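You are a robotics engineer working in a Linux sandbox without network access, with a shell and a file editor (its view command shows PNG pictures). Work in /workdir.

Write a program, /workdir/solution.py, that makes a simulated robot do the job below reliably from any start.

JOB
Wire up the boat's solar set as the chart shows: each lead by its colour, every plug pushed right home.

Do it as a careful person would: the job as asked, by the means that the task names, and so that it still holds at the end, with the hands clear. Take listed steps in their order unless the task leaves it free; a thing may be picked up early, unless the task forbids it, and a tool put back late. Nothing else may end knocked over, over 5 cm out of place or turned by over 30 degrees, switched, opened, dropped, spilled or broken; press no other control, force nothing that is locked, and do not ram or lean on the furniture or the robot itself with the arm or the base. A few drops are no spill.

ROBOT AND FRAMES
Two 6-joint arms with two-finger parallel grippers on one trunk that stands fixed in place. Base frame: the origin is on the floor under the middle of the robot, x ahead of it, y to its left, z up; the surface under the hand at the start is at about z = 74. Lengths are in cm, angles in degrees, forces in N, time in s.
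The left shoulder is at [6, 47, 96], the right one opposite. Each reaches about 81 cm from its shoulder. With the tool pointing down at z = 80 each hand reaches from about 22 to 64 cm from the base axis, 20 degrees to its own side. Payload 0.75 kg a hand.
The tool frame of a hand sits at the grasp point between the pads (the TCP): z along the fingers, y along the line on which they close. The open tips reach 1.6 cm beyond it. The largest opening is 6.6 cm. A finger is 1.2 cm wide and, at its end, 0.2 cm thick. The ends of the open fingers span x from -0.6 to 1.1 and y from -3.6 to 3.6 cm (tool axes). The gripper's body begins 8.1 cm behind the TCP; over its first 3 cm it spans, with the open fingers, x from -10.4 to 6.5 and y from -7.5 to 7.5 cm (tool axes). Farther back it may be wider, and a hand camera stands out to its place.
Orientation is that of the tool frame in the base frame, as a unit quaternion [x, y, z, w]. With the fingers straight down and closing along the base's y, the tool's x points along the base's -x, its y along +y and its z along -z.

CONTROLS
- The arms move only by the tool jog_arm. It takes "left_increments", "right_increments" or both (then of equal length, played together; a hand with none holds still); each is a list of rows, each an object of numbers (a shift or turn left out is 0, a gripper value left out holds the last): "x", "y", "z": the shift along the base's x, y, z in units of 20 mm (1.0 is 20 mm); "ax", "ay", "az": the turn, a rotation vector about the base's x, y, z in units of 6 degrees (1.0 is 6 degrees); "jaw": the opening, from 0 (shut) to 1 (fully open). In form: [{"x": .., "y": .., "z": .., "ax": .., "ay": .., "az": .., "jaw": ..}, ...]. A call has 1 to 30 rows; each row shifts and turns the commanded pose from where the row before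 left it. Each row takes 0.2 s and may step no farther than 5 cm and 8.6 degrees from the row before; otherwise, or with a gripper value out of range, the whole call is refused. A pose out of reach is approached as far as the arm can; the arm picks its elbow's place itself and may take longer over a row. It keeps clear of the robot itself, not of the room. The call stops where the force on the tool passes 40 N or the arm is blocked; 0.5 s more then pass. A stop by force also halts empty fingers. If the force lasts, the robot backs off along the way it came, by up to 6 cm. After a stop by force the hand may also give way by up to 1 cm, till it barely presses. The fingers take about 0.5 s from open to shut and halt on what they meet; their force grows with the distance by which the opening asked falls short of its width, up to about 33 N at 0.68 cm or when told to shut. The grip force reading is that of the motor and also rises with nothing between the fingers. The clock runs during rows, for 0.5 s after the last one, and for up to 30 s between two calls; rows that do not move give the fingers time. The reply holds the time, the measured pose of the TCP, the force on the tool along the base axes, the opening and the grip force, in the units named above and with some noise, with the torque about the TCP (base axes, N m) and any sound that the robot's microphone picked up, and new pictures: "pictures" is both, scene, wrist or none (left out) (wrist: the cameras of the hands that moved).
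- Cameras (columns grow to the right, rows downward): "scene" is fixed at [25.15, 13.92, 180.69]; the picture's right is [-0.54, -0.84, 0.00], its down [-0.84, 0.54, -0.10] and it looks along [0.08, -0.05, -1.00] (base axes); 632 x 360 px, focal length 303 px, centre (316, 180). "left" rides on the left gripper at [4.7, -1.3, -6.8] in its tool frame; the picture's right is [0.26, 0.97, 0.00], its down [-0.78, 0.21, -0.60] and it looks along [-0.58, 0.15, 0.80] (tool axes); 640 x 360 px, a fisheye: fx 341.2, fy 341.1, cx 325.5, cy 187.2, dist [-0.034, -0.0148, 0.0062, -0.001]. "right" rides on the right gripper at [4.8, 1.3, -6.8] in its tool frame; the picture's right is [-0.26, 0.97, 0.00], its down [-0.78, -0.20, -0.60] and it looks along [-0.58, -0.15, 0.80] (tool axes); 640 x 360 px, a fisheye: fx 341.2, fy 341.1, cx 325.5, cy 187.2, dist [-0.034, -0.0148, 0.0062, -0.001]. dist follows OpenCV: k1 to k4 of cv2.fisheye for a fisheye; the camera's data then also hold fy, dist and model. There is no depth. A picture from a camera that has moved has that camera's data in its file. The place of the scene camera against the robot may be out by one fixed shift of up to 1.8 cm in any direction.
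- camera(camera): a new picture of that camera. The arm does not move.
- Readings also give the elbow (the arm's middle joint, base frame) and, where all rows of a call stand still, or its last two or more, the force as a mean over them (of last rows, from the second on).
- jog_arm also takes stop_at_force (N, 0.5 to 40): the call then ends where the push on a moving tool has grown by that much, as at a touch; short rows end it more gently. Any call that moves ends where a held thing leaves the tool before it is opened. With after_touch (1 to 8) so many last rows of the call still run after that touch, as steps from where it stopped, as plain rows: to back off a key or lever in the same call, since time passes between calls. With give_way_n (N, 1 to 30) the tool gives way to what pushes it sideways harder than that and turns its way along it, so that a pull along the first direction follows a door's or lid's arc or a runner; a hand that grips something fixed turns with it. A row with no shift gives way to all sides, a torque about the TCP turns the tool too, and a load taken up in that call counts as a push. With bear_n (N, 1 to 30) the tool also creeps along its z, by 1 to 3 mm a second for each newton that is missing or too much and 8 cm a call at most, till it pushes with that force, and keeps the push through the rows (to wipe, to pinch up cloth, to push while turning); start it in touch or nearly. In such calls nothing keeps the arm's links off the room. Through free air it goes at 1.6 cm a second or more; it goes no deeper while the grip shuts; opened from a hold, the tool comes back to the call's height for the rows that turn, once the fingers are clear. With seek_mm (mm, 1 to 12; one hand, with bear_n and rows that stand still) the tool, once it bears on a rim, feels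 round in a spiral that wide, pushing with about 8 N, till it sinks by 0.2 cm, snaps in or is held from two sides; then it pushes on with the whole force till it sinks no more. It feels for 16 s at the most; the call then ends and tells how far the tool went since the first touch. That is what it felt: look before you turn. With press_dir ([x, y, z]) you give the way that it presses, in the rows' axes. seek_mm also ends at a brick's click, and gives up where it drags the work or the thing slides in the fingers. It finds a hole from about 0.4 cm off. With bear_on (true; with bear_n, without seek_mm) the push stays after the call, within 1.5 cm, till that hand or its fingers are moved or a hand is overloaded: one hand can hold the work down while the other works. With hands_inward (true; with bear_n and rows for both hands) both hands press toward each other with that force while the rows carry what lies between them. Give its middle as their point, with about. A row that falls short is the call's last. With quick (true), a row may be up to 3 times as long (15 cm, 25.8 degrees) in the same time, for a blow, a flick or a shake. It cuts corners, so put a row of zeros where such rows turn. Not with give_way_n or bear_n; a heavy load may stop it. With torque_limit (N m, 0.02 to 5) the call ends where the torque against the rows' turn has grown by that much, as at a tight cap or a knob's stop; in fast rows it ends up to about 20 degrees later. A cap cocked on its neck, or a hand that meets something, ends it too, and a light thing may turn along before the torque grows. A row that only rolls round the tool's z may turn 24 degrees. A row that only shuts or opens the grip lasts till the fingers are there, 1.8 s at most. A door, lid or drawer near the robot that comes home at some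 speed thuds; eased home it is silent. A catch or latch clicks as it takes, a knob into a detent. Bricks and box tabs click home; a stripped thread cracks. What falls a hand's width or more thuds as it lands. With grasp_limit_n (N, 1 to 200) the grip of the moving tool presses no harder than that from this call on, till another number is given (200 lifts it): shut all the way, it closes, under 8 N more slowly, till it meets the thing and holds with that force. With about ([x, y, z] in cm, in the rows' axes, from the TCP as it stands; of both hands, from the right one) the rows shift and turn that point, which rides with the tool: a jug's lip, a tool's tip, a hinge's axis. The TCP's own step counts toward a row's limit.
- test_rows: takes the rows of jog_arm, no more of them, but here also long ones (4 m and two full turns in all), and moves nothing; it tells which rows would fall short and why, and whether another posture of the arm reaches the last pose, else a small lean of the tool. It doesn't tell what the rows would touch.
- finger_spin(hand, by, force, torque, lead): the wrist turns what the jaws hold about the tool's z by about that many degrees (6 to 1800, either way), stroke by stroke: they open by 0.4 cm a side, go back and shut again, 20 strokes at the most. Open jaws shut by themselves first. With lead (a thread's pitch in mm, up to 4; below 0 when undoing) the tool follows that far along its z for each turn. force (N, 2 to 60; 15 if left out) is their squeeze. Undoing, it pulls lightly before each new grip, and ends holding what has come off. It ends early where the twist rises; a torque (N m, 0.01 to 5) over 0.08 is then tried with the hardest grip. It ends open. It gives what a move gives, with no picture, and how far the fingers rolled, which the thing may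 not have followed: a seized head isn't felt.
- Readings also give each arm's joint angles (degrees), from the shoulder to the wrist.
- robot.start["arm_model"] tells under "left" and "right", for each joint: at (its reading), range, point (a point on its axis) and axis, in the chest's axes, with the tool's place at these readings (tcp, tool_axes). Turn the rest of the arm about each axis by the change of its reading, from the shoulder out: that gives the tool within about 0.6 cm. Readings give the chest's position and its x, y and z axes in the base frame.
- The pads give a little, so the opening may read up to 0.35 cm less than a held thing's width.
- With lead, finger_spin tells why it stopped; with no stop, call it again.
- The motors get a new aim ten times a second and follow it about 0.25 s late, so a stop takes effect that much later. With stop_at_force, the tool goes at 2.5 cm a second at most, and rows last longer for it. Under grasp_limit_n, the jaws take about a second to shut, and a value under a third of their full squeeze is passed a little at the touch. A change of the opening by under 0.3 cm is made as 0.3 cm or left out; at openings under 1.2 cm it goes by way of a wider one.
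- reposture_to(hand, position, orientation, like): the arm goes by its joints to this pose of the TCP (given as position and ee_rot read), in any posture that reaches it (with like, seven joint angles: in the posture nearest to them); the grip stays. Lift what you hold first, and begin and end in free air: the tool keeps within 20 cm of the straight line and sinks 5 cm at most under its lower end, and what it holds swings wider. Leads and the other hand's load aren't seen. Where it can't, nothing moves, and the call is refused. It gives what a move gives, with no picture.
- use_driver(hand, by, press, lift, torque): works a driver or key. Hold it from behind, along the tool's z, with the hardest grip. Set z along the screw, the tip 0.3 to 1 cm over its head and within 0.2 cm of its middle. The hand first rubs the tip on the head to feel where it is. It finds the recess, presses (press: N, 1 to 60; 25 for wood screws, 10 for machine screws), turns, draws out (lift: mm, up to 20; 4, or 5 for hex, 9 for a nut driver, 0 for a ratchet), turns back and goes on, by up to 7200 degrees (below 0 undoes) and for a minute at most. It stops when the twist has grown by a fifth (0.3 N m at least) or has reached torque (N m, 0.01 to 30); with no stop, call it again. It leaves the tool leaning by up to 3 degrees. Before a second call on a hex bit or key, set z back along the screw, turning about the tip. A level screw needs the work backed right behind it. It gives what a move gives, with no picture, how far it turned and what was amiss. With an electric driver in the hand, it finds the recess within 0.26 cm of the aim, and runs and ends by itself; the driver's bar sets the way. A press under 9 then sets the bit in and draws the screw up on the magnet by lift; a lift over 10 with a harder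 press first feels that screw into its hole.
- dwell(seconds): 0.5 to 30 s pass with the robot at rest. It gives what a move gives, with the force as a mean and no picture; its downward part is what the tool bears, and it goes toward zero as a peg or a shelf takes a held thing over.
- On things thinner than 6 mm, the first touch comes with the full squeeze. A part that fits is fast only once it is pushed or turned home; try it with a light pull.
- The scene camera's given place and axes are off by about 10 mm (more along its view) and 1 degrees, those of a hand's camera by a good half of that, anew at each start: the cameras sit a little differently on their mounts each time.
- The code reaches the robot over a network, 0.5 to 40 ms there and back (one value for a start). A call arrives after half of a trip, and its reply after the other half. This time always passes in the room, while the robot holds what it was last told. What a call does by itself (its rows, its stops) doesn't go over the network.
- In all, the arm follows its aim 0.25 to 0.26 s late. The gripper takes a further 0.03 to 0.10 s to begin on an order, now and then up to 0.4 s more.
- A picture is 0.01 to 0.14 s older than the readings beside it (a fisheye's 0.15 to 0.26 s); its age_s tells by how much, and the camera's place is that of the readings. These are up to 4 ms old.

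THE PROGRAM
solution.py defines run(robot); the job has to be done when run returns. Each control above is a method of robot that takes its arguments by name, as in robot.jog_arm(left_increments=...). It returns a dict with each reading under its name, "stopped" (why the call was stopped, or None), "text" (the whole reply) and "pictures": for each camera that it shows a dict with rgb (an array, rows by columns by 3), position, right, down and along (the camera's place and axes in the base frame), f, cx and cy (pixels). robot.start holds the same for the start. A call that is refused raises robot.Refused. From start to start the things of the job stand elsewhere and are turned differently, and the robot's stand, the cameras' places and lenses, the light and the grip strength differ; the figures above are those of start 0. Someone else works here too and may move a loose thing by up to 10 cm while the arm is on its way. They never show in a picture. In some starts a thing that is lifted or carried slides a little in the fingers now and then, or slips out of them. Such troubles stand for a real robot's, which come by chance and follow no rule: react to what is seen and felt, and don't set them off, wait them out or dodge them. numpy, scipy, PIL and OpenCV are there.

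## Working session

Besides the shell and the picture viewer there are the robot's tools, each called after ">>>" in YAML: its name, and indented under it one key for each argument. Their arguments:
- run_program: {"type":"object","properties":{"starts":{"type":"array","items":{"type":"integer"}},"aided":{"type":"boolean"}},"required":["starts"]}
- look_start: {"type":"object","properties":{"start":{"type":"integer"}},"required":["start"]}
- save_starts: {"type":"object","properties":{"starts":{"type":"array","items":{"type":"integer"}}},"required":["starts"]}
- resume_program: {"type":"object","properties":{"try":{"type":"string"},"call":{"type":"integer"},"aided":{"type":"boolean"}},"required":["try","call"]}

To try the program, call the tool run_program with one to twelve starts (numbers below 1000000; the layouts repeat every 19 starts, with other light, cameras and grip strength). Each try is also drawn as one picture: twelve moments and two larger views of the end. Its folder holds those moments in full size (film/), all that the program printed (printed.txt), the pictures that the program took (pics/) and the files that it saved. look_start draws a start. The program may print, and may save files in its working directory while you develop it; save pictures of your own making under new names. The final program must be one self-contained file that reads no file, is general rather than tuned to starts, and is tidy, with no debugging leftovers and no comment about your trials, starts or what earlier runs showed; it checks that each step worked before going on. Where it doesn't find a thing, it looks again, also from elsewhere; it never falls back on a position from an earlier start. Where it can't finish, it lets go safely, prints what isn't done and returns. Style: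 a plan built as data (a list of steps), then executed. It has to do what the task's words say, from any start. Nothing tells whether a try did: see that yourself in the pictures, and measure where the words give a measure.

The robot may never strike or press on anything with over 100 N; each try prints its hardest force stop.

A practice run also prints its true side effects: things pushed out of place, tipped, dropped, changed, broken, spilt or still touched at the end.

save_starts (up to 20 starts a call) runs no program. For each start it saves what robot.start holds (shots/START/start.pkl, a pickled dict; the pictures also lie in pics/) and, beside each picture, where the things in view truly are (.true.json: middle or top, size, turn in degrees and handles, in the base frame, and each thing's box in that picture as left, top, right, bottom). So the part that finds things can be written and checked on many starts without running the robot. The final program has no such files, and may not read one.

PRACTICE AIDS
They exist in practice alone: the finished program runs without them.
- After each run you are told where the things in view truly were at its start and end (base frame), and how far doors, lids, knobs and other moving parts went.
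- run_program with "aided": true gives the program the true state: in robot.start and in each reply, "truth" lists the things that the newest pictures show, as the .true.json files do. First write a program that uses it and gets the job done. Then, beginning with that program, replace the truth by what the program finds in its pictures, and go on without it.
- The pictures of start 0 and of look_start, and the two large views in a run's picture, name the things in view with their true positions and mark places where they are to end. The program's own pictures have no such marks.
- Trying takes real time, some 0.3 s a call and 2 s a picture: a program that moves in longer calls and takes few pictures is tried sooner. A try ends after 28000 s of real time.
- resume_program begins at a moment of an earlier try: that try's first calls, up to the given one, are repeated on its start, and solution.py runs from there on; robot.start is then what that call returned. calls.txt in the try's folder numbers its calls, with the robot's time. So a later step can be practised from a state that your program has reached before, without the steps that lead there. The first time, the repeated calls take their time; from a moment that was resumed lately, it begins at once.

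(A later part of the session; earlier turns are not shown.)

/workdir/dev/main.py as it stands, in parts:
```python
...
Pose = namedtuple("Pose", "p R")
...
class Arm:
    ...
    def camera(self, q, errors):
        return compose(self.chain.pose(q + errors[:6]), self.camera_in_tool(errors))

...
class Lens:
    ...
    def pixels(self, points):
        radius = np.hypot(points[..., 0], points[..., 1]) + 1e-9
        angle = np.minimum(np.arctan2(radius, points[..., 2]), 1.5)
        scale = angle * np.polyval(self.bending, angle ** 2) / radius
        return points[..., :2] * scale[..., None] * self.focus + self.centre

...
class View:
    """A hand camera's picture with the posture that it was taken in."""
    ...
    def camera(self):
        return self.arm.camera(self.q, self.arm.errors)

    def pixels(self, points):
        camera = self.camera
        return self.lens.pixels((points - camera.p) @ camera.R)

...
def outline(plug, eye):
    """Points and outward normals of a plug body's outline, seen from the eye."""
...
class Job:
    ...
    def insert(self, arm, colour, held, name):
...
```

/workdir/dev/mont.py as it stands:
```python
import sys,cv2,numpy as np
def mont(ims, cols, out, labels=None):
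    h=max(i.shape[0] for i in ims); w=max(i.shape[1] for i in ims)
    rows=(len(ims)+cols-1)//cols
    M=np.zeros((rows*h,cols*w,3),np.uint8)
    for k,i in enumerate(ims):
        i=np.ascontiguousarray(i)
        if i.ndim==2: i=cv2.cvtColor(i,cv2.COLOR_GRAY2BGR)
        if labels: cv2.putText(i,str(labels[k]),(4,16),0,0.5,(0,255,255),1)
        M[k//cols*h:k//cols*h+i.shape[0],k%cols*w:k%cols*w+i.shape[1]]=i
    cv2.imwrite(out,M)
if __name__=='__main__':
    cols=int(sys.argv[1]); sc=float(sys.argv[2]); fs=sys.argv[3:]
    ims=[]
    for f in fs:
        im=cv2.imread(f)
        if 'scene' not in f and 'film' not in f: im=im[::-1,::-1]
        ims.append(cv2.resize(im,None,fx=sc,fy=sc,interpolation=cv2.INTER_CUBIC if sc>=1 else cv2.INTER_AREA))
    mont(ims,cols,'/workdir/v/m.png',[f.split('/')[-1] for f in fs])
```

>>> run_program:
  starts: [0,9]
  aided: true

```text
start 0: the program ran to its end; ended at 438 s after 417 calls; force stops 0; side effects: none; picture: runs/009_start0/film.png
truly, at the start (base frame, cm): yellow lead middle [26.1, 40.9, 74.3]; yellow plug middle [38.1, 40.8, 74.7], turned -108.0 degrees; yellow plug middle [35.9, 34.0, 74.7], turned -108.0 degrees; red lead middle [31.8, 22.5, 74.3]; red plug middle [42.2, 28.5, 74.7], turned -77.0 degrees; red plug middle [43.8, 21.5, 74.7], turned -77.0 degrees; green lead middle [30.8, 1.1, 74.4]; green plug middle [42.0, 6.2, 74.7], turned -82.0 degrees; green plug middle [42.3, -1.0, 74.7], turned -82.0 degrees; blue lead middle [29.3, -10.9, 74.5]; blue plug middle [39.8, -6.0, 74.7], turned -84.0 degrees; blue plug middle [41.4, -12.9, 74.7], turned -83.0 degrees; grey lead middle [24.9, -25.9, 74.3]; grey plug middle [36.6, -20.4, 74.7], turned -81.0 degrees; grey plug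 middle [37.8, -27.5, 74.7], turned -81.0 degrees
truly, at the end (base frame, cm): yellow lead middle [37.9, 29.6, 76.2]; yellow plug middle [48.5, 40.5, 78.5], turned -90.0 degrees; yellow plug middle [48.5, 18.5, 78.5], turned -91.0 degrees; red lead middle [37.5, 21.2, 76.0]; red plug middle [48.5, 29.2, 78.5], turned -90.0 degrees; red plug middle [48.5, 13.0, 78.5], turned -90.0 degrees; green lead middle [37.8, 1.8, 77.3]; green plug middle [48.5, 7.4, 78.5], turned -90.0 degrees; green plug middle [48.3, -6.7, 78.5], turned -92.0 degrees; blue lead middle [37.4, -6.2, 76.7]; blue plug middle [48.5, 1.9, 78.5], turned -90.0 degrees; blue plug middle [48.5, -15.8, 78.5], turned -90.0 degrees; grey lead middle [37.3, -26.2, 76.2]; grey plug middle [49.5, -21.4, 78.5], turned -90.0 degrees; grey plug middle [49.5, -31.5, 78.5], turned -90.0 degrees
141 yellow plug to controller PANEL: the fingers stand 1.0 cm apart, so they hold no plug squarely
265 blue plug to controller LOAD B: the plug is not to be made out between the fingers
calls 417 filled 10 row [50.12 10.02  0.04]

start 9: the program ran to its end; ended at 451 s after 416 calls; force stops 0; side effects: none; picture: runs/009_start9/film.png
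truly, at the start (base frame, cm): yellow lead middle [35.9, 44.3, 74.3]; yellow plug middle [47.9, 44.0, 74.7], turned -109.0 degrees; yellow plug middle [45.6, 37.2, 74.7], turned -109.0 degrees; red lead middle [34.9, 21.5, 74.3]; red plug middle [46.9, 22.4, 74.7], turned -103.0 degrees; red plug middle [45.2, 15.4, 74.7], turned -103.0 degrees; green lead middle [38.4, 3.5, 74.3]; green plug middle [50.2, 5.7, 74.7], turned -97.0 degrees; green plug middle [49.3, -1.4, 74.7], turned -97.0 degrees; blue lead middle [30.4, -7.0, 74.3]; blue plug middle [42.4, -6.2, 74.7], turned -103.0 degrees; blue plug middle [40.7, -13.2, 74.7], turned -103.0 degrees; grey lead middle [34.4, -22.4, 74.3]; grey plug middle [46.7, -26.5, 74.7], turned -125.0 degrees; grey plug middle [42.6, -32.4, 74.7], turned -125.0 degrees
truly, at the end (base frame, cm): yellow lead middle [42.9, 29.6, 76.2]; yellow plug middle [53.4, 40.5, 78.5], turned -90.0 degrees; yellow plug middle [53.5, 18.5, 78.5], turned -90.0 degrees; red lead middle [42.5, 21.2, 76.0]; red plug middle [53.5, 29.2, 78.5], turned -90.0 degrees; red plug middle [53.5, 13.0, 78.5], turned -90.0 degrees; green lead middle [43.9, 3.0, 78.4]; green plug middle [53.5, 7.4, 78.5], turned -91.0 degrees; green plug middle [53.4, -6.7, 78.5], turned -92.0 degrees; blue lead middle [42.5, -6.7, 76.1]; blue plug middle [53.3, 2.0, 78.5], turned -93.0 degrees; blue plug middle [53.5, -15.8, 78.6], turned -90.0 degrees; grey lead middle [42.3, -26.2, 76.1]; grey plug middle [54.5, -21.4, 78.5], turned -90.0 degrees; grey plug middle [54.5, -31.5, 78.5], turned -90.0 degrees
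calls 416 filled 10 row [55.26 10.15 -0.11]
```

```bash
cd /workdir; cat runs/009_start0/notes.txt | cut -c1-170 | sed -n 1,135p
```

```text
== 0 0s survey []
== 27 55s connect ['red', 'battery pack OUT']
row [50.07  9.97 -0.01] {'yellow': [([38.0, 41.0], -17), ([36.0, 34.0], -17)], 'red': [([44.0, 21.0], 14), ([42.0, 28.0], 13)], 'green': [([42.0, 6.0], 9), ([42.0, -1.0],
[ 0.09 -0.11  0.2   0.66 -1.21 -3.56] [ 0.09  0.29 -0.25] [ 0.17 -0.2   0.04] n 29 tips [-0.   -0.04 -0.1  -0.12] rms 0.31
[ 1.07  0.2  -0.1  -3.15 -0.65  0.14] [ 0.88  0.14 -1.01] [-0.3  -0.08 -0.1 ] n 34 tips [-0.32  0.1   0.3  -0.18] rms 0.26
  31 hover l sup 0.96 err [ 0.21 -0.2  -0.01] yaw -0 tilt 0 (true [42.2, 28.5, 74.7] 13 0)
  34 near l sup 0.98 err [ 0.22 -0.2  -0.07] yaw 0 tilt 0 (true [42.2, 28.5, 74.7] 13 0)
  37 down [ 0.05 -0.09  0.01] [ 0.1 -0.  -0.1] f [-2.3  0.3  1.4] op 3.19 
  38 shut [ 0.13 -0.11 -0.02] [ 0.   0.1 -0. ] f [-3.3  1.5  1.5] op 1.39 
  42 held l sup 0.88 err [ 0.16 -0.28 -0.01] yaw -1 tilt 0 (true [45.2, 29.3, 78.6] 2 1) [ 0.69 -0.    1.12] [ 0.4 -1.5  1.2]
  42 ring battery pack OUT True [-0.   -0.01 -0.01] aside 0.15 ang 2.0 roll 0 stretch 36.0
  46 mouth [-0.02  0.02 -0.09] [ 0.  -0.2  0.2] f [-3.2  1.9  1.2] op 1.39 
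  47 push [-0.94 -0.02  0.05] [-0.4  0.3  0.1] f [-2.2  1.7  0.2] op 1.39 0 
  48 push [-0.81 -0.01 -0.  ] [-0.3  0.5  0. ] f [-6.2  2.9  2.7] op 1.39 0 
  49 push [-0.78 -0.01 -0.  ] [-0.3  0.5  0. ] f [-6.6  0.6  3.4] op 1.39 0 
  50 push [-0.59 -0.01  0.01] [-0.1  0.3 -0.1] f [-7.   1.8  2.4] op 1.39 4 
  51 push [-0.55 -0.02 -0.  ] [-0.   0.3 -0.1] f [-10.6   3.7   2.2] op 1.39 4 
  52 push [-0.48 -0.01 -0.01] [-0.   0.4 -0.2] f [-14.3   2.    1.7] op 1.39 8 
  53 push [-0.39 -0.   -0.01] [-0.1  0.7 -0.1] f [-18.2   3.3   1. ] op 1.39 12 
  54 push [ 0.02 -0.02 -0.01] [-0.1  0.1 -0.3] f [-13.4   0.   -3. ] op 1.39 16 SNAP
  58 seated l sup 1.00 err [ 0.05 -0.22 -0.01] yaw 0 tilt -0 (true [48.5, 29.2, 78.5] -1 0) [-0.07  0.04  0.02]
== 59 106s connect ['red', 'controller BATTERY']
  62 hover l sup 0.98 err [ 0.19 -0.2  -0.03] yaw -0 tilt -0 (true [43.8, 21.5, 74.7] 13 0)
  65 near l sup 1.00 err [ 0.17 -0.17 -0.05] yaw 0 tilt 0 (true [43.8, 21.5, 74.7] 13 0)
  68 down [-0.07  0.07 -0.08] [0.1 0.3 0. ] f [-2.7  2.   1.3] op 3.19 
  69 shut [ 0.07  0.04 -0.06] [ 0.1 -0.1 -0.2] f [-1.   1.4  1.9] op 1.39 
  74 held l sup 0.98 err [ 0.11 -0.18 -0.05] yaw -0 tilt -0 (true [45.3, 12.9, 78.6] 1 0) [0.57 0.03 1.15] [0.3 0.7 0.5]
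  74 ring controller BATTERY True [ 0.   -0.02  0.  ] aside 0.07 ang 1.0 roll 0 stretch 46.3
  78 mouth [-0.    0.09 -0.02] [-0.   0.2 -0.1] f [-4.   3.4  1.3] op 1.39 
  79 push [-0.97 -0.02 -0.02] [0.2 0.1 0. ] f [-3.1  4.5  0.9] op 1.39 0 
  80 push [-0.83 -0.   -0.07] [0.3 0.1 0.4] f [-5.3  4.1  1.1] op 1.39 0 
  81 push [-0.78 -0.03 -0.08] [0.4 0.2 0.5] f [-8.5  6.3  3.3] op 1.39 0 
  82 push [-0.66 -0.01 -0.08] [0.5 0.2 0.2] f [-8.2  4.5  1.2] op 1.39 4 
  83 push [-0.64 -0.02 -0.08] [0.5 0.2 0.2] f [-11.2   5.9   2.9] op 1.39 4 
  84 push [-0.45 -0.02 -0.08] [0.3 0.2 0.3] f [-12.5   4.1   3.2] op 1.39 8 
  85 push [-0.43 -0.03 -0.08] [0.3 0.2 0.3] f [-14.2   5.1   3.2] op 1.39 8 
  86 push [-0.34 -0.01 -0.07] [0.4 0.3 0.1] f [-17.9   5.5   1.5] op 1.39 12 
  87 push [-0.3  -0.02 -0.08] [0.4 0.3 0.1] f [-19.8   4.    1. ] op 1.39 16 
  88 push [ 0.06  0.   -0.1 ] [0.1 0.1 0.1] f [-23.5   3.3  -1.8] op 1.39 20 SNAP
  92 seated l sup 0.90 err [ 0.08 -0.23 -0.01] yaw 0 tilt -1 (true [48.5, 13.0, 78.5] 0 1) [-0.01  0.02  0.01]
== 93 156s connect ['yellow', 'solar panel OUT']
  96 hover l sup 1.00 err [ 0.23 -0.19 -0.06] yaw 1 tilt -0 (true [38.1, 40.8, 74.7] -18 0)
  99 near l sup 1.00 err [ 0.26 -0.21 -0.04] yaw 1 tilt -1 (true [38.1, 40.8, 74.7] -18 0)
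  102 down [ 0.05  0.   -0.09] [-0.1  0.2 -0.1] f [-1.8  0.6  0.8] op 3.17 
  103 shut [ 0.13  0.   -0.19] [0.1 0.1 0.3] f [-1.8  0.5  2.2] op 1.39 
  108 held l sup 1.00 err [ 0.2  -0.21 -0.04] yaw 1 tilt 0 (true [45.1, 40.5, 78.6] 0 0) [0.55 0.02 1.07] [ 0.3 -0.4  0.1]
  108 ring solar panel OUT True [-0.    0.03 -0.03] aside 0.11 ang 0.7 roll 0 stretch 31.7
  112 mouth [ 0.04 -0.04  0.03] [ 0.1  0.  -0.1] f [-3.5  0.5  0.7] op 1.39 
  113 push [-0.99  0.02 -0.  ] [ 0.2  0.2 -0.1] f [-3.   0.1  1. ] op 1.39 0 
  114 push [-0.82  0.   -0.03] [ 0.2  0.1 -0.1] f [-3.4  0.8  0.2] op 1.39 0 
  115 push [-0.76  0.02 -0.03] [ 0.2  0.3 -0.1] f [-5.2  0.7  2.4] op 1.39 0 
  116 push [-0.66  0.   -0.01] [-0.   0.3 -0.1] f [-6.5  0.7  1. ] op 1.39 4 
  117 push [-0.49  0.02  0.  ] [ 0.1  0.3 -0.1] f [-9.2 -1.1 -1. ] op 1.39 8 
  118 push [-0.44  0.02 -0.01] [ 0.1  0.2 -0.3] f [-12.   -1.    2.4] op 1.39 8 
  119 push [-0.32  0.01 -0.04] [ 0.2  0.1 -0.4] f [-15.2  -1.4   2.2] op 1.39 12 
  120 push [ 0.05  0.01 -0.03] [-0.1  0.1 -0.3] f [-13.8  -1.   -3.1] op 1.39 16 SNAP
  124 seated l sup 1.00 err [ 0.   -0.24 -0.  ] yaw 0 tilt -1 (true [48.5, 40.5, 78.5] -1 0) [-0.06 -0.    0.04]
== 125 208s connect ['yellow', 'controller PANEL']
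  128 hover l sup 0.98 err [ 0.12 -0.14 -0.04] yaw -0 tilt 0 (true [36.0, 33.9, 74.7] -17 0)
   !! call 130 None ["left hand out of reach, approached as far as the arm can: row 1 (row 1: the arm can't take that pose from this posture; short by 0.8 cm and 1.0 degr
  131 near l sup 1.00 err [ 0.25 -0.18 -0.11] yaw -0 tilt -1 (true [36.0, 33.9, 74.7] -17 0)
  134 down [-0.17  0.09 -0.2 ] [ 0.1  0.4 -0. ] f [-1.2  0.8  2.6] op 3.19 
  135 shut [-0.12  0.1  -0.2 ] [0.1 0.4 0.1] f [-1.6  0.6  0.7] op 1.41 
   !! call 137 None ["left hand out of reach, approached as far as the arm can: row 1 (row 1: the arm can't take that pose from this posture; short by 1.5 cm and 1.0 degr
  140 held l sup 0.82 err [ 0.39  0.22 -0.56] yaw 17 tilt -16 (true [47.1, 18.0, 78.6] -18 1) [-1.29  0.04  2.42] [ 1.4 14.8 -0.6]
  140 ring controller PANEL False [0. 0. 0.] aside 0.17 ang 14.7 roll 0 stretch 42.2
PRINT 141 yellow plug to controller PANEL: the fingers stand 1.0 cm apart, so they hold no plug squarely
  150 hover l sup 1.00 err [ 0.11 -0.21 -0.02] yaw 0 tilt -0 (true [42.5, 18.2, 74.7] -44 0)
  153 near l sup 1.00 err [ 0.12 -0.17  0.01] yaw -0 tilt -0 (true [42.5, 18.2, 74.7] -44 0)
  156 down [-0.06 -0.03  0.06] [-0.1 -0.2 -0.4] f [-2.5  0.1  2.2] op 3.19 
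  157 shut [0.04 0.01 0.04] [ 0.1 -0.2 -0.3] f [-2.6  2.   0.7] op 1.39 
  161 held l sup 1.00 err [ 0.1  -0.19 -0.04] yaw 1 tilt 0 (true [45.2, 18.5, 78.4] 0 0) [0.57 0.02 1.27] [ 0.5 -0.   0.4]
  161 ring controller PANEL True [-0.   -0.03  0.01] aside 0.14 ang 0.9 roll 0 stretch 42.1
  165 mouth [-0.   -0.09 -0.09] [-0.1 -0.1  0.1] f [-3.6  2.5  0. ] op 1.39 
  166 push [-0.94  0.02  0.02] [-0.  -0.2  0. ] f [-3.4  2.5  1.1] op 1.39 0 
  167 push [-0.84  0.03 -0.03] [-0.  -0.1  0. ] f [-5.   2.5  1.8] op 1.39 0 
  168 push [-0.7   0.04 -0.03] [ 0.3 -0.2 -0.2] f [-8.   3.2  0.1] op 1.39 4 
  169 push [-0.63  0.01 -0.04] [ 0.4 -0.1 -0.1] f [-10.6   3.9   1.6] op 1.39 4 
  170 push [-0.52  0.02 -0.04] [ 0.4  0.2 -0.3] f [-13.1   3.8   0.1] op 1.39 8 
  171 push [-0.43  0.02 -0.06] [ 0.4 -0.1 -0.4] f [-15.3   3.2   1.7] op 1.39 12 
  172 push [-0.39  0.01 -0.07] [ 0.4 -0.1 -0.4] f [-17.4   2.5  -1. ] op 1.39 16 
  173 push [ 0.03  0.01 -0.05] [ 0.2 -0.2 -0.6] f [-16.7   0.   -6.3] op 1.39 20 SNAP
  177 seated l sup 1.00 err [ 0.04 -0.22  0.01] yaw -0 tilt -0 (true [48.5, 18.5, 78.5] -1 0) [-0.04  0.03  0.02]
== 178 310s connect ['green', 'controller LOAD A']
  181 hover l sup 0.96 err [ 0.26 -0.21 -0.02] yaw -0 tilt -0 (true [42.0, 6.2, 74.7] 8 0)
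  184 near l sup 1.00 err [ 0.15 -0.22  0.01] yaw 0 tilt 0 (true [42.0, 6.2, 74.7] 8 0)
  187 down [ 0.01 -0.04  0.06] [-0.  -0.2 -0.1] f [-2.5  4.   2.7] op 3.17 
  188 shut [ 0.06 -0.08  0.05] [-0.2 -0.2  0.1] f [-3.   3.4  1.4] op 1.41 
  192 held l sup 0.74 err [ 0.22 -0.16 -0.09] yaw 1 tilt -1 (true [45.1, 7.3, 78.8] -2 1) [0.59 0.05 1.27] [ 0.1  0.  -0.7]
  192 ring controller LOAD A True [-0.   -0.01  0.02] aside 0.21 ang 1.0 roll 0 stretch 50.4
  196 mouth [ 0.12 -0.23  0.03] [-0.3 -0.2  0. ] f [ 2.1 -2.9 -2.9] op 1.39 
  197 push [-0.91  0.03  0.05] [ 0.  -0.2 -0. ] f [-0.7  0.7 -0.1] op 1.39 0 
  198 push [-0.79  0.12  0.03] [ 0.  -0.1 -0.1] f [-4.4  4.4  1.1] op 1.39 0 
  199 push [-0.92  0.   -0.12] [-0.1  0.1 -0.3] f [-4.7  3.9  0.6] op 1.39 0 
  200 push [-0.83  0.06 -0.07] [ 0.1  0.1 -0.5] f [-6.1  2.  -0.1] op 1.39 4 
  201 push [-0.64 -0.   -0.09] [ 0.2 -0.  -0.3] f [-9.5  2.7 -1.5] op 1.39 8 
  202 push [-0.56  0.01 -0.1 ] [ 0.4 -0.  -0.3] f [-12.5   3.7  -0.5] op 1.39 8 
  203 push [-0.42  0.02 -0.11] [ 0.5 -0.1 -0.6] f [-15.2   3.9  -0.8] op 1.39 12 
  204 push [-0.38  0.01 -0.11] [ 0.6 -0.  -0.6] f [-16.9   5.8  -0.2] op 1.39 12 
  205 push [-0.31 -0.   -0.11] [ 0.5 -0.  -0.6] f [-16.7   3.4  -0.3] op 1.39 16 
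  206 push [ 0.12 -0.   -0.12] [ 0.4 -0.3 -0.5] f [-17.2  -0.6  -5. ] op 1.39 20 SNAP
  210 seated l sup 1.00 err [ 0.05 -0.19 -0.01] yaw 0 tilt 0 (true [48.5, 7.4, 78.5] -1 0) [-0.03  0.04 -0.01]
== 211 368s connect ['green', 'aerator POWER']
  215 hover r sup 0.96 err [ 0.28 -0.24 -0.1 ] yaw -1 tilt -1 (true [42.6, -1.1, 74.7] 12 0)
  218 near r sup 0.86 err [ 0.25 -0.19 -0.1 ] yaw -2 tilt -0 (true [42.6, -1.1, 74.7] 12 0)
  221 down [-0.03  0.01  0.1 ] [-0.2 -0.2  0. ] f [-3.5 -4.3  2.4] op 3.19 
  222 shut [0.05 0.02 0.08] [-0.1 -0.2 -0.1] f [-3.5 -4.8  1.6] op 1.39 
  227 held r sup 0.80 err [ 0.31 -0.2  -0.11] yaw -1 tilt -1 (true [44.9, -6.9, 78.5] 1 0) [ 0.66 -0.06  1.37] [-0.4  0.5  0.3]
  227 ring aerator POWER True [-0.    0.03 -0.01] aside 0.15 ang 0.7 roll 0 stretch 50.5
  231 mouth [0.   0.12 0.08] [ 0.5 -0.3  0.2] f [-1.9 -1.3  0.6] op 1.39 
  232 push [-1.04 -0.17 -0.11] [-0.3  0.2 -0. ] f [-3.4 -4.8  1.1] op 1.39 0 
  233 push [-0.91 -0.13 -0.12] [-0.2  0.1 -0.2] f [-5.3 -4.4  1.1] op 1.39 0 
  234 push [-0.78 -0.07 -0.12] [-0.3  0.1 -0.1] f [-5.4 -5.   0.9] op 1.39 0 
  235 push [-0.73 -0.03 -0.14] [-0.4  0.  -0.2] f [-6.6 -6.7  3.6] op 1.39 0 
  236 push [-0.54 -0.04 -0.15] [-0.3  0.3  0.3] f [-9.4 -5.8  2.6] op 1.39 4 
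  237 push [-0.51 -0.04 -0.15] [-0.4  0.3  0.2] f [-12.1  -6.5   2.8] op 1.39 4 
  238 push [-0.38 -0.04 -0.13] [-0.4  0.3  0.5] f [-11.2  -3.9   1.5] op 1.39 8 
  239 push [-0.35 -0.04 -0.13] [-0.4  0.3  0.4] f [-13.3  -6.6   2.6] op 1.39 8 
  240 push [-0.3  -0.05 -0.13] [-0.4  0.2  0.5] f [-16.8  -5.9   1.1] op 1.39 12 
  241 push [ 0.16 -0.02 -0.16] [-0.3 -0.1  0.3] f [-14.7  -3.1  -2.1] op 1.39 16 SNAP
  245 seated r sup 0.92 err [ 0.14 -0.17 -0.04] yaw 0 tilt 0 (true [48.5, -6.8, 78.5] 0 0) [ 0.03 -0.   -0.01]
== 246 438s connect ['blue', 'controller LOAD B']
  249 hover r sup 0.64 err [ 0.42 -0.09 -0.1 ] yaw 1 tilt -1 (true [42.0, -6.3, 74.7] -3 0)
  252 near r sup 0.90 err [ 0.43 -0.17 -0.17] yaw -0 tilt 0 (true [42.0, -6.3, 74.7] -3 0)
  255 down [0.13 0.08 0.19] [ 0.1 -0.1  0. ] f [-2.6 -2.5  1.1] op 3.17 
  256 shut [0.24 0.07 0.19] [ 0.4 -0.3 -0.4] f [-3.2 -2.   1.8] op 1.39 
  261 held r sup 0.68 err [ 1.96 -0.32 -1.78] yaw -1 tilt -8 (true [45.0, 1.7, 78.5] 1 0) [ 0.06 -0.7   3.54] [-1.9  8.2 -2.6]
  261 ring controller LOAD B False [0. 0. 0.] aside 1.52 ang 8.6 roll 15 stretch 53.4
  263 held r sup 0.84 err [ 3.31 -0.38 -2.19] yaw -4 tilt -8 (true [43.4, 1.8, 79.8] 3 8) [-0.48 -0.98  4.59] [-3.   7.5 -3. ]
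  263 ring controller LOAD B False [0. 0. 0.] aside 0.90 ang 1.9 roll 15 stretch 50.8
  265 held r sup 0.44 err [ 3.68 -0.22 -2.36] yaw -4 tilt -6 (true [42.2, 1.8, 80.5] 4 8) [-0.7  -1.08  4.98] [-3.   6.3 -2.6]
PRINT 265 blue plug to controller LOAD B: the plug is not to be made out between the fingers
  275 hover l sup 0.98 err [ 0.3  -0.15 -0.13] yaw -0 tilt -1 (true [41.2, 1.9, 74.8] -2 0)
  278 near l sup 1.00 err [ 0.21 -0.16 -0.11] yaw -0 tilt 0 (true [41.2, 1.9, 74.8] -2 0)
  281 down [-0.05  0.   -0.06] [-0.1  0.2 -0.1] f [-3.4  5.2  1.6] op 3.19 
```

View /workdir/runs/009_start0/film.png

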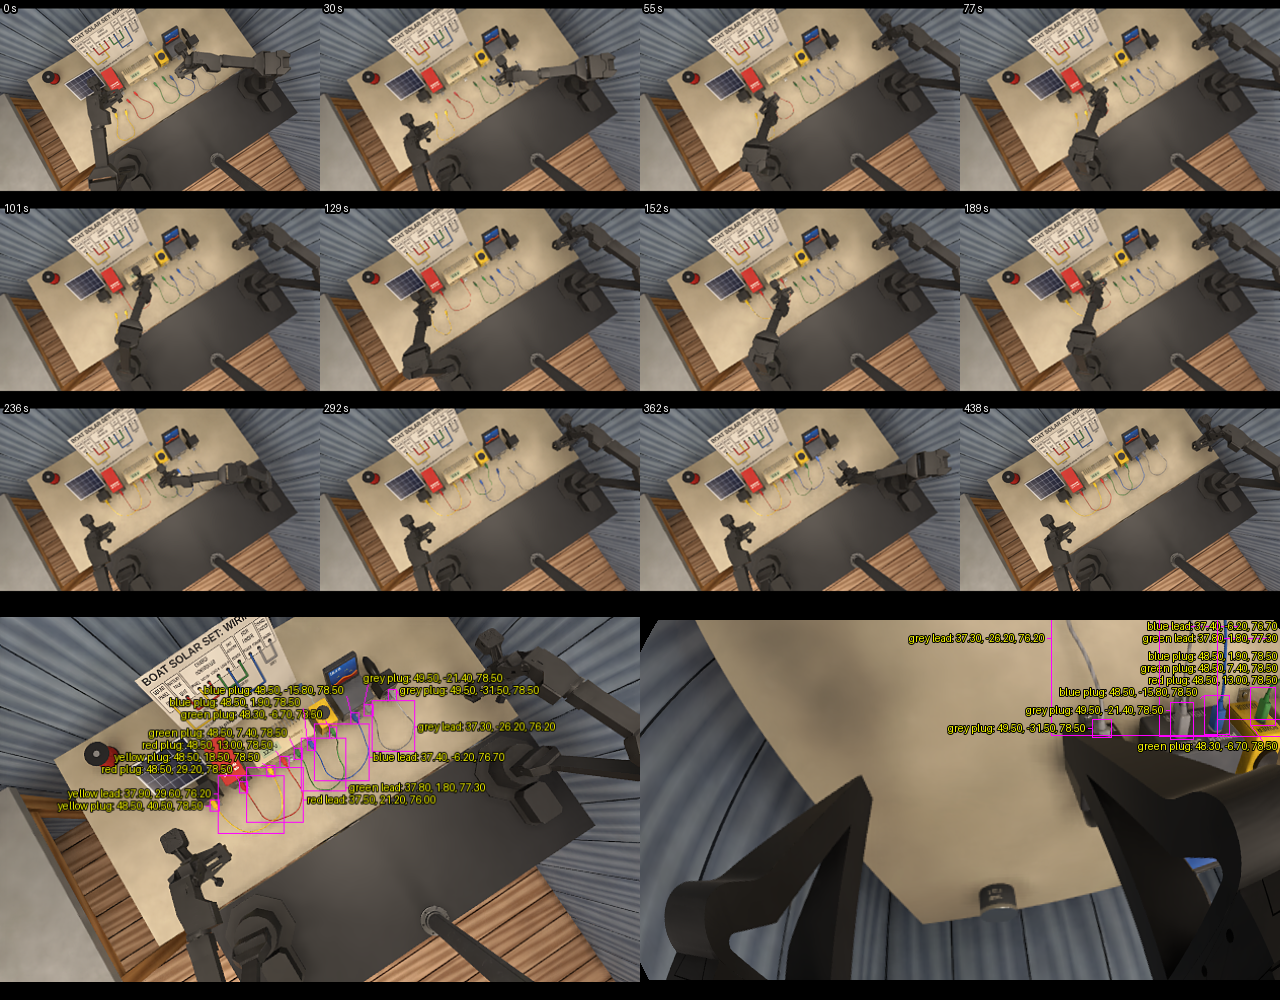

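```bash
cd /workdir; grep -v -E " (push|mouth|down|shut) " runs/009_start0/notes.txt | cut -c1-170 | sed -n '58,200p'; echo; grep -v -E " (push|mouth|down|shut) " runs/009_start9/notes.txt | cut -c1-170 | grep -v -E "hover|ring.*True"; cat > dev/show.py <<'E'
import sys,pickle,cv2,numpy as np
sys.path.insert(0,'/workdir/dev')
from main import *
from mont import mont
class F: pass
def load(run):
    L=pickle.load(open(f'/workdir/runs/{run}/log.pkl','rb'));r=F();r.start=L['start'];job=Job(r);return L,job
def view_of(L,job,e):
    arm=job.arms[e['side']=='right'];arm.errors=e['errors'];arm.q=e['q'];job.row.place=e['place']
    return View(arm,L['calls'][e['n']-1][2]['pictures'][e['side']]['rgb'])
def draw(v,plug,sc=1,crop=None):
    im=cv2.resize(np.uint8(v.rgb[...,::-1]),None,fx=sc,fy=sc,interpolation=cv2.INTER_CUBIC)
    if plug is not None:
        for p in v.pixels(outline(plug,v.camera.p)[0]): cv2.circle(im,tuple(((p+.5)*sc-.5).round().astype(int).tolist()),1,(255,0,255),-1)
    if crop: im=im[crop[1]*sc:crop[3]*sc,crop[0]*sc:crop[2]*sc]
    return im[::-1,::-1]
if __name__=='__main__':
    ims=[];lab=[]
    for a in sys.argv[2:]:
        if 'start' in a: L,job=load(a);E={e['n']:e for e in L['ev']};run=a;continue
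        n=int(a);lab.append(run+' '+a)
        if n in E: ims.append(draw(view_of(L,job,E[n]),Pose(*E[n]['plug'])))
        else: ims.append(list(L['calls'][n-1][2]['pictures'].values())[0]['rgb'][::-1,::-1,::-1])
    mont(ims,int(sys.argv[1]),'/workdir/v/m.png',lab)
E
python3 dev/show.py 3 009_start0 128 131 140 245 249 252 261 275 278
```

```text
  278 near l sup 1.00 err [ 0.21 -0.16 -0.11] yaw -0 tilt 0 (true [41.2, 1.9, 74.8] -2 0)
  286 held l sup 0.90 err [ 0.16 -0.21 -0.05] yaw 0 tilt -1 (true [44.9, 1.8, 78.6] 0 1) [0.62 0.02 1.1 ] [0.3 0.2 0.2]
  286 ring controller LOAD B True [ 0.   -0.05  0.01] aside 0.10 ang 0.4 roll -5 stretch 53.4
  302 seated l sup 1.00 err [ 0.1  -0.18 -0.01] yaw 0 tilt -0 (true [48.5, 1.9, 78.5] -1 0) [-0.03  0.06 -0.  ]
== 303 559s connect ['blue', 'fish finder POWER']
  307 hover r sup 0.98 err [ 0.27 -0.21 -0.07] yaw -0 tilt -1 (true [41.6, -12.4, 74.7] -22 0)
  310 near r sup 0.98 err [ 0.31 -0.2  -0.13] yaw -0 tilt -1 (true [41.6, -12.4, 74.7] -22 0)
  319 held r sup 0.82 err [ 0.31 -0.2  -0.12] yaw -0 tilt 1 (true [45.1, -15.9, 78.5] 1 0) [ 0.7  -0.07  1.33] [-0.3 -1.3  0.3]
  319 ring fish finder POWER True [-0.    0.03 -0.04] aside 0.15 ang 1.4 roll 0 stretch 43.8
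  335 seated r sup 0.90 err [ 0.18 -0.18 -0.03] yaw 0 tilt 1 (true [48.5, -15.8, 78.5] 0 -1) [ 0.04 -0.03  0.02]
== 336 625s connect ['grey', 'fish finder SONAR']
  339 hover r sup 0.92 err [ 0.34 -0.18 -0.07] yaw -1 tilt -1 (true [36.6, -20.4, 74.7] 9 0)
  342 near r sup 0.96 err [ 0.37 -0.18 -0.08] yaw -1 tilt 0 (true [36.6, -20.4, 74.7] 9 0)
  351 held r sup 0.86 err [ 0.34 -0.19 -0.2 ] yaw 0 tilt 1 (true [44.1, -21.4, 78.6] 0 0) [ 0.63 -0.08  1.36] [-0.5 -1.5  0.1]
  351 ring fish finder SONAR True [-0.    0.02 -0.02] aside 0.09 ang 1.5 roll 0 stretch 38.7
  375 seated r sup 0.70 err [ 0.32 -0.14  0.07] yaw 2 tilt 4 (true [49.5, -21.4, 78.5] 0 -1) [ 0.19 -0.    0.04]
== 376 688s connect ['grey', 'transducer SIGNAL']
  379 hover r sup 0.94 err [ 0.27 -0.25 -0.1 ] yaw -0 tilt -1 (true [38.2, -27.9, 74.7] -5 0)
  382 near r sup 0.90 err [ 0.35 -0.2  -0.12] yaw -0 tilt -1 (true [38.2, -27.9, 74.7] -5 0)
  391 held r sup 0.82 err [ 0.45 -0.21 -0.19] yaw -0 tilt 1 (true [44.0, -31.6, 78.7] -1 1) [ 0.63 -0.06  1.28] [ 0.1 -2.  -1.1]
  391 ring transducer SIGNAL True [-0.    0.03 -0.04] aside 0.15 ang 2.4 roll 0 stretch 32.9
  415 seated r sup 0.68 err [ 0.36 -0.13  0.03] yaw 1 tilt 4 (true [49.5, -31.5, 78.5] 0 -1) [ 0.2  -0.    0.04]
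== 416 757s clear []

== 0 0s survey []
== 27 55s connect ['red', 'battery pack OUT']
row [55.17 10.06 -0.17] {'yellow': [([48.0, 44.0], -18), ([46.0, 38.0], -19)], 'red': [([45.0, 15.0], -13), ([47.0, 22.0], -13)], 'green': [([50.0, -2.0], -6), ([50.0, 6.
[ 0.85 -0.02 -0.08 -1.48 -1.26  1.27] [ 0.23 -0.05  0.03] [0.29 0.38 0.39] n 31 tips [-0.09 -0.17 -0.04  0.14] rms 0.38
[-0.3  -0.12 -0.07  0.72 -0.46  0.53] [ 0.45  0.13 -0.19] [ 0.43 -0.68  0.67] n 27 tips [-0.11 -0.19  0.15  0.1 ] rms 0.22
  34 near l sup 1.00 err [ 0.32 -0.09 -0.08] yaw -0 tilt 0 (true [46.9, 22.4, 74.7] -13 0)
  43 held l sup 0.82 err [ 0.49 -0.09 -0.01] yaw 0 tilt 0 (true [49.9, 29.1, 78.4] 1 1) [0.58 0.04 1.18] [-0.1 -1.3  1.3]
  59 seated l sup 0.96 err [ 0.18 -0.14  0.02] yaw -1 tilt -0 (true [53.5, 29.2, 78.5] 0 0) [-0.09  0.05  0.01]
== 60 110s connect ['red', 'controller BATTERY']
  66 near l sup 0.90 err [ 0.4  -0.06 -0.07] yaw -0 tilt 0 (true [45.3, 15.4, 74.7] -22 0)
  75 held l sup 0.82 err [ 0.4  -0.07 -0.14] yaw -0 tilt -0 (true [50.1, 13.0, 78.6] 2 1) [0.59 0.05 1.21] [ 0.2 -1.2  1.3]
  93 seated l sup 1.00 err [ 0.19 -0.18 -0.01] yaw 1 tilt -0 (true [53.5, 13.0, 78.5] 0 0) [-0.02 -0.02 -0.01]
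== 94 162s connect ['yellow', 'solar panel OUT']
  100 near l sup 0.94 err [ 0.53 -0.1  -0.  ] yaw 0 tilt -0 (true [47.9, 44.0, 74.7] -19 0)
  108 held l sup 0.82 err [ 0.49 -0.17 -0.12] yaw 1 tilt 2 (true [49.9, 40.6, 78.4] 0 0) [0.65 0.07 1.34] [ 0.4 -1.6  0.7]
  124 seated l sup 1.00 err [ 0.43 -0.17 -0.07] yaw -0 tilt 1 (true [53.4, 40.5, 78.6] -1 -2) [0.02 0.07 0.03]
== 125 213s connect ['yellow', 'controller PANEL']
  131 near l sup 1.00 err [ 0.38 -0.12  0.02] yaw 0 tilt -0 (true [45.6, 37.0, 74.7] -10 0)
  140 held l sup 0.86 err [ 0.42 -0.12 -0.09] yaw -0 tilt -0 (true [50.1, 18.5, 78.5] 1 0) [0.49 0.06 1.16] [ 0.2 -0.   0.7]
  158 seated l sup 0.98 err [ 0.28 -0.15 -0.  ] yaw -1 tilt -0 (true [53.5, 18.5, 78.5] 0 0) [0.04 0.06 0.  ]
== 159 274s connect ['green', 'controller LOAD A']
  165 near l sup 0.92 err [ 0.49 -0.06 -0.19] yaw 1 tilt -1 (true [50.2, 5.7, 74.7] -7 0)
  173 held l sup 0.70 err [ 0.27 -0.07 -0.05] yaw 0 tilt -1 (true [50.0, 7.3, 79.0] 0 1) [0.8  0.05 1.11] [0.4 0.7 0.1]
  173 ring controller LOAD A False [0. 0. 0.] aside 0.47 ang 0.6 roll -5 stretch 52.4
  175 held l sup 0.74 err [ 0.36 -0.09 -0.16] yaw 1 tilt 1 (true [50.2, 7.3, 78.6] -1 1) [0.77 0.09 1.2 ] [ 0.8 -1.6  0.6]
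  191 seated l sup 0.94 err [ 0.2  -0.09 -0.01] yaw 1 tilt 1 (true [53.5, 7.4, 78.5] -1 -1) [ 0.    0.08 -0.  ]
== 192 326s connect ['green', 'aerator POWER']
  199 near r sup 0.94 err [ 0.51 -0.15 -0.11] yaw -1 tilt 1 (true [49.3, -1.4, 74.7] -6 0)
  208 held r sup 0.74 err [ 0.38 -0.07 -0.03] yaw 0 tilt -0 (true [50.0, -6.9, 78.4] -1 0) [ 0.62 -0.03  1.18] [-0.4  0.1 -0.5]
  225 seated r sup 0.74 err [ 0.24 -0.06 -0.02] yaw -0 tilt -1 (true [53.5, -6.8, 78.5] 0 1) [ 0.03  0.03 -0.  ]
== 226 388s connect ['blue', 'controller LOAD B']
  233 near l sup 0.56 err [ 0.76  0.09 -0.34] yaw -0 tilt 0 (true [42.4, -6.2, 74.7] -13 0)
  242 held l sup 0.82 err [ 0.44 -0.06 -0.51] yaw -1 tilt -12 (true [49.7, 2.1, 78.7] -1 0) [1.36 0.19 1.91] [-0.2 11.6  2.5]
  242 ring controller LOAD B False [0. 0. 0.] aside 0.39 ang 11.8 roll -20 stretch 52.5
  244 held l sup 0.78 err [ 0.46 -0.07 -0.58] yaw 0 tilt -24 (true [50.2, 2.0, 78.7] -3 12) [1.54 0.16 1.9 ] [-0.  24.3  4. ]
  244 ring controller LOAD B False [0. 0. 0.] aside 0.31 ang 12.2 roll -20 stretch 50.7
  246 held l sup 0.76 err [ 0.56 -0.06 -0.19] yaw 9 tilt -11 (true [50.2, 2.1, 79.4] -4 24) [1.39 0.13 1.7 ] [ 0.1 10.9  4.2]
  246 ring controller LOAD B False [0. 0. 0.] aside 0.72 ang 14.1 roll -20 stretch 49.0
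   !! call 258 stopped in row 2 (left hand): the arm was blocked; the commanded pose is now the measured one []
   !! call 259 stopped in row 4 (left hand): the arm was blocked; the commanded pose is now the measured one []
   !! call 260 stopped in row 4 (left hand): the arm was blocked; the commanded pose is now the measured one []
  263 held l sup 0.80 err [ 0.4  -0.05 -0.14] yaw 6 tilt -0 (true [50.2, 1.9, 79.3] -4 11) [1.31 0.09 1.55] [1.3 0.  2.4]
  263 ring controller LOAD B False [0. 0. 0.] aside 0.75 ang 11.1 roll -20 stretch 50.4
  265 held l sup 0.78 err [ 0.51 -0.08 -0.23] yaw 4 tilt 3 (true [50.1, 2.0, 78.4] -2 0) [1.27 0.13 1.67] [ 1.1 -3.7  2.8]
  267 held l sup 0.78 err [ 0.44 -0.09 -0.23] yaw 3 tilt 2 (true [50.0, 1.8, 78.7] -3 -3) [1.29 0.12 1.62] [ 0.9 -2.7  3.2]
   !! call 279 stopped in row 2 (left hand): the arm was blocked; the commanded pose is now the measured one []
   !! call 280 stopped in row 4 (left hand): the arm was blocked; the commanded pose is now the measured one []
   !! call 281 stopped in row 5 (left hand): the arm was blocked; the commanded pose is now the measured one []
  284 held l sup 0.84 err [ 0.44 -0.05 -0.22] yaw 2 tilt 1 (true [50.1, 1.8, 79.0] -3 -1) [1.27 0.11 1.64] [ 1.2 -2.1  1.9]
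   !! call 300 stopped in row 2 (left hand): the arm was blocked; the commanded pose is now the measured one []
   !! call 301 stopped in row 4 (left hand): the arm was blocked; the commanded pose is now the measured one ['heard: snap']
  305 seated l sup 0.74 err [ 0.36 -0.02 -0.06] yaw 0 tilt 0 (true [53.3, 2.0, 78.5] -3 -1) [-0.09  0.15 -0.03]
== 306 606s connect ['blue', 'fish finder POWER']
  315 near r sup 0.90 err [ 0.32 -0.08 -0.09] yaw -0 tilt 0 (true [41.2, -12.9, 74.7] -43 0)
  324 held r sup 0.84 err [ 0.35 -0.07 -0.08] yaw -0 tilt 2 (true [50.0, -15.7, 78.5] 0 0) [ 0.54 -0.05  1.24] [ 0.4 -2.1 -0.1]
  340 seated r sup 0.98 err [ 0.21 -0.04 -0.08] yaw 0 tilt 2 (true [53.5, -15.8, 78.6] 0 -2) [-0.01  0.01  0.01]
== 341 676s connect ['grey', 'fish finder SONAR']
  347 near r sup 0.92 err [0.19 0.02 0.06] yaw -1 tilt -2 (true [46.7, -26.5, 74.7] -35 0)
  355 held r sup 0.80 err [ 0.29 -0.1  -0.01] yaw -0 tilt 1 (true [49.2, -21.4, 78.3] 0 0) [ 0.4  -0.05  1.34] [-0.1 -0.8 -0. ]
  377 seated r sup 0.62 err [ 0.42 -0.02  0.08] yaw 1 tilt 4 (true [54.5, -21.4, 78.5] 0 0) [0.21 0.02 0.04]
== 378 743s connect ['grey', 'transducer SIGNAL']
  384 near r sup 0.90 err [ 0.2  -0.02  0.03] yaw -1 tilt -1 (true [42.6, -32.4, 74.7] -34 0)
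  393 held r sup 0.76 err [ 0.35 -0.07 -0.  ] yaw -1 tilt 2 (true [49.2, -31.6, 78.3] 0 0) [ 0.53 -0.06  1.32] [ 0.2 -2.   0. ]
  414 seated r sup 0.64 err [ 0.42 -0.04  0.13] yaw 1 tilt 4 (true [54.5, -31.5, 78.5] 0 0) [ 0.23 -0.    0.04]
== 415 809s clear []
```

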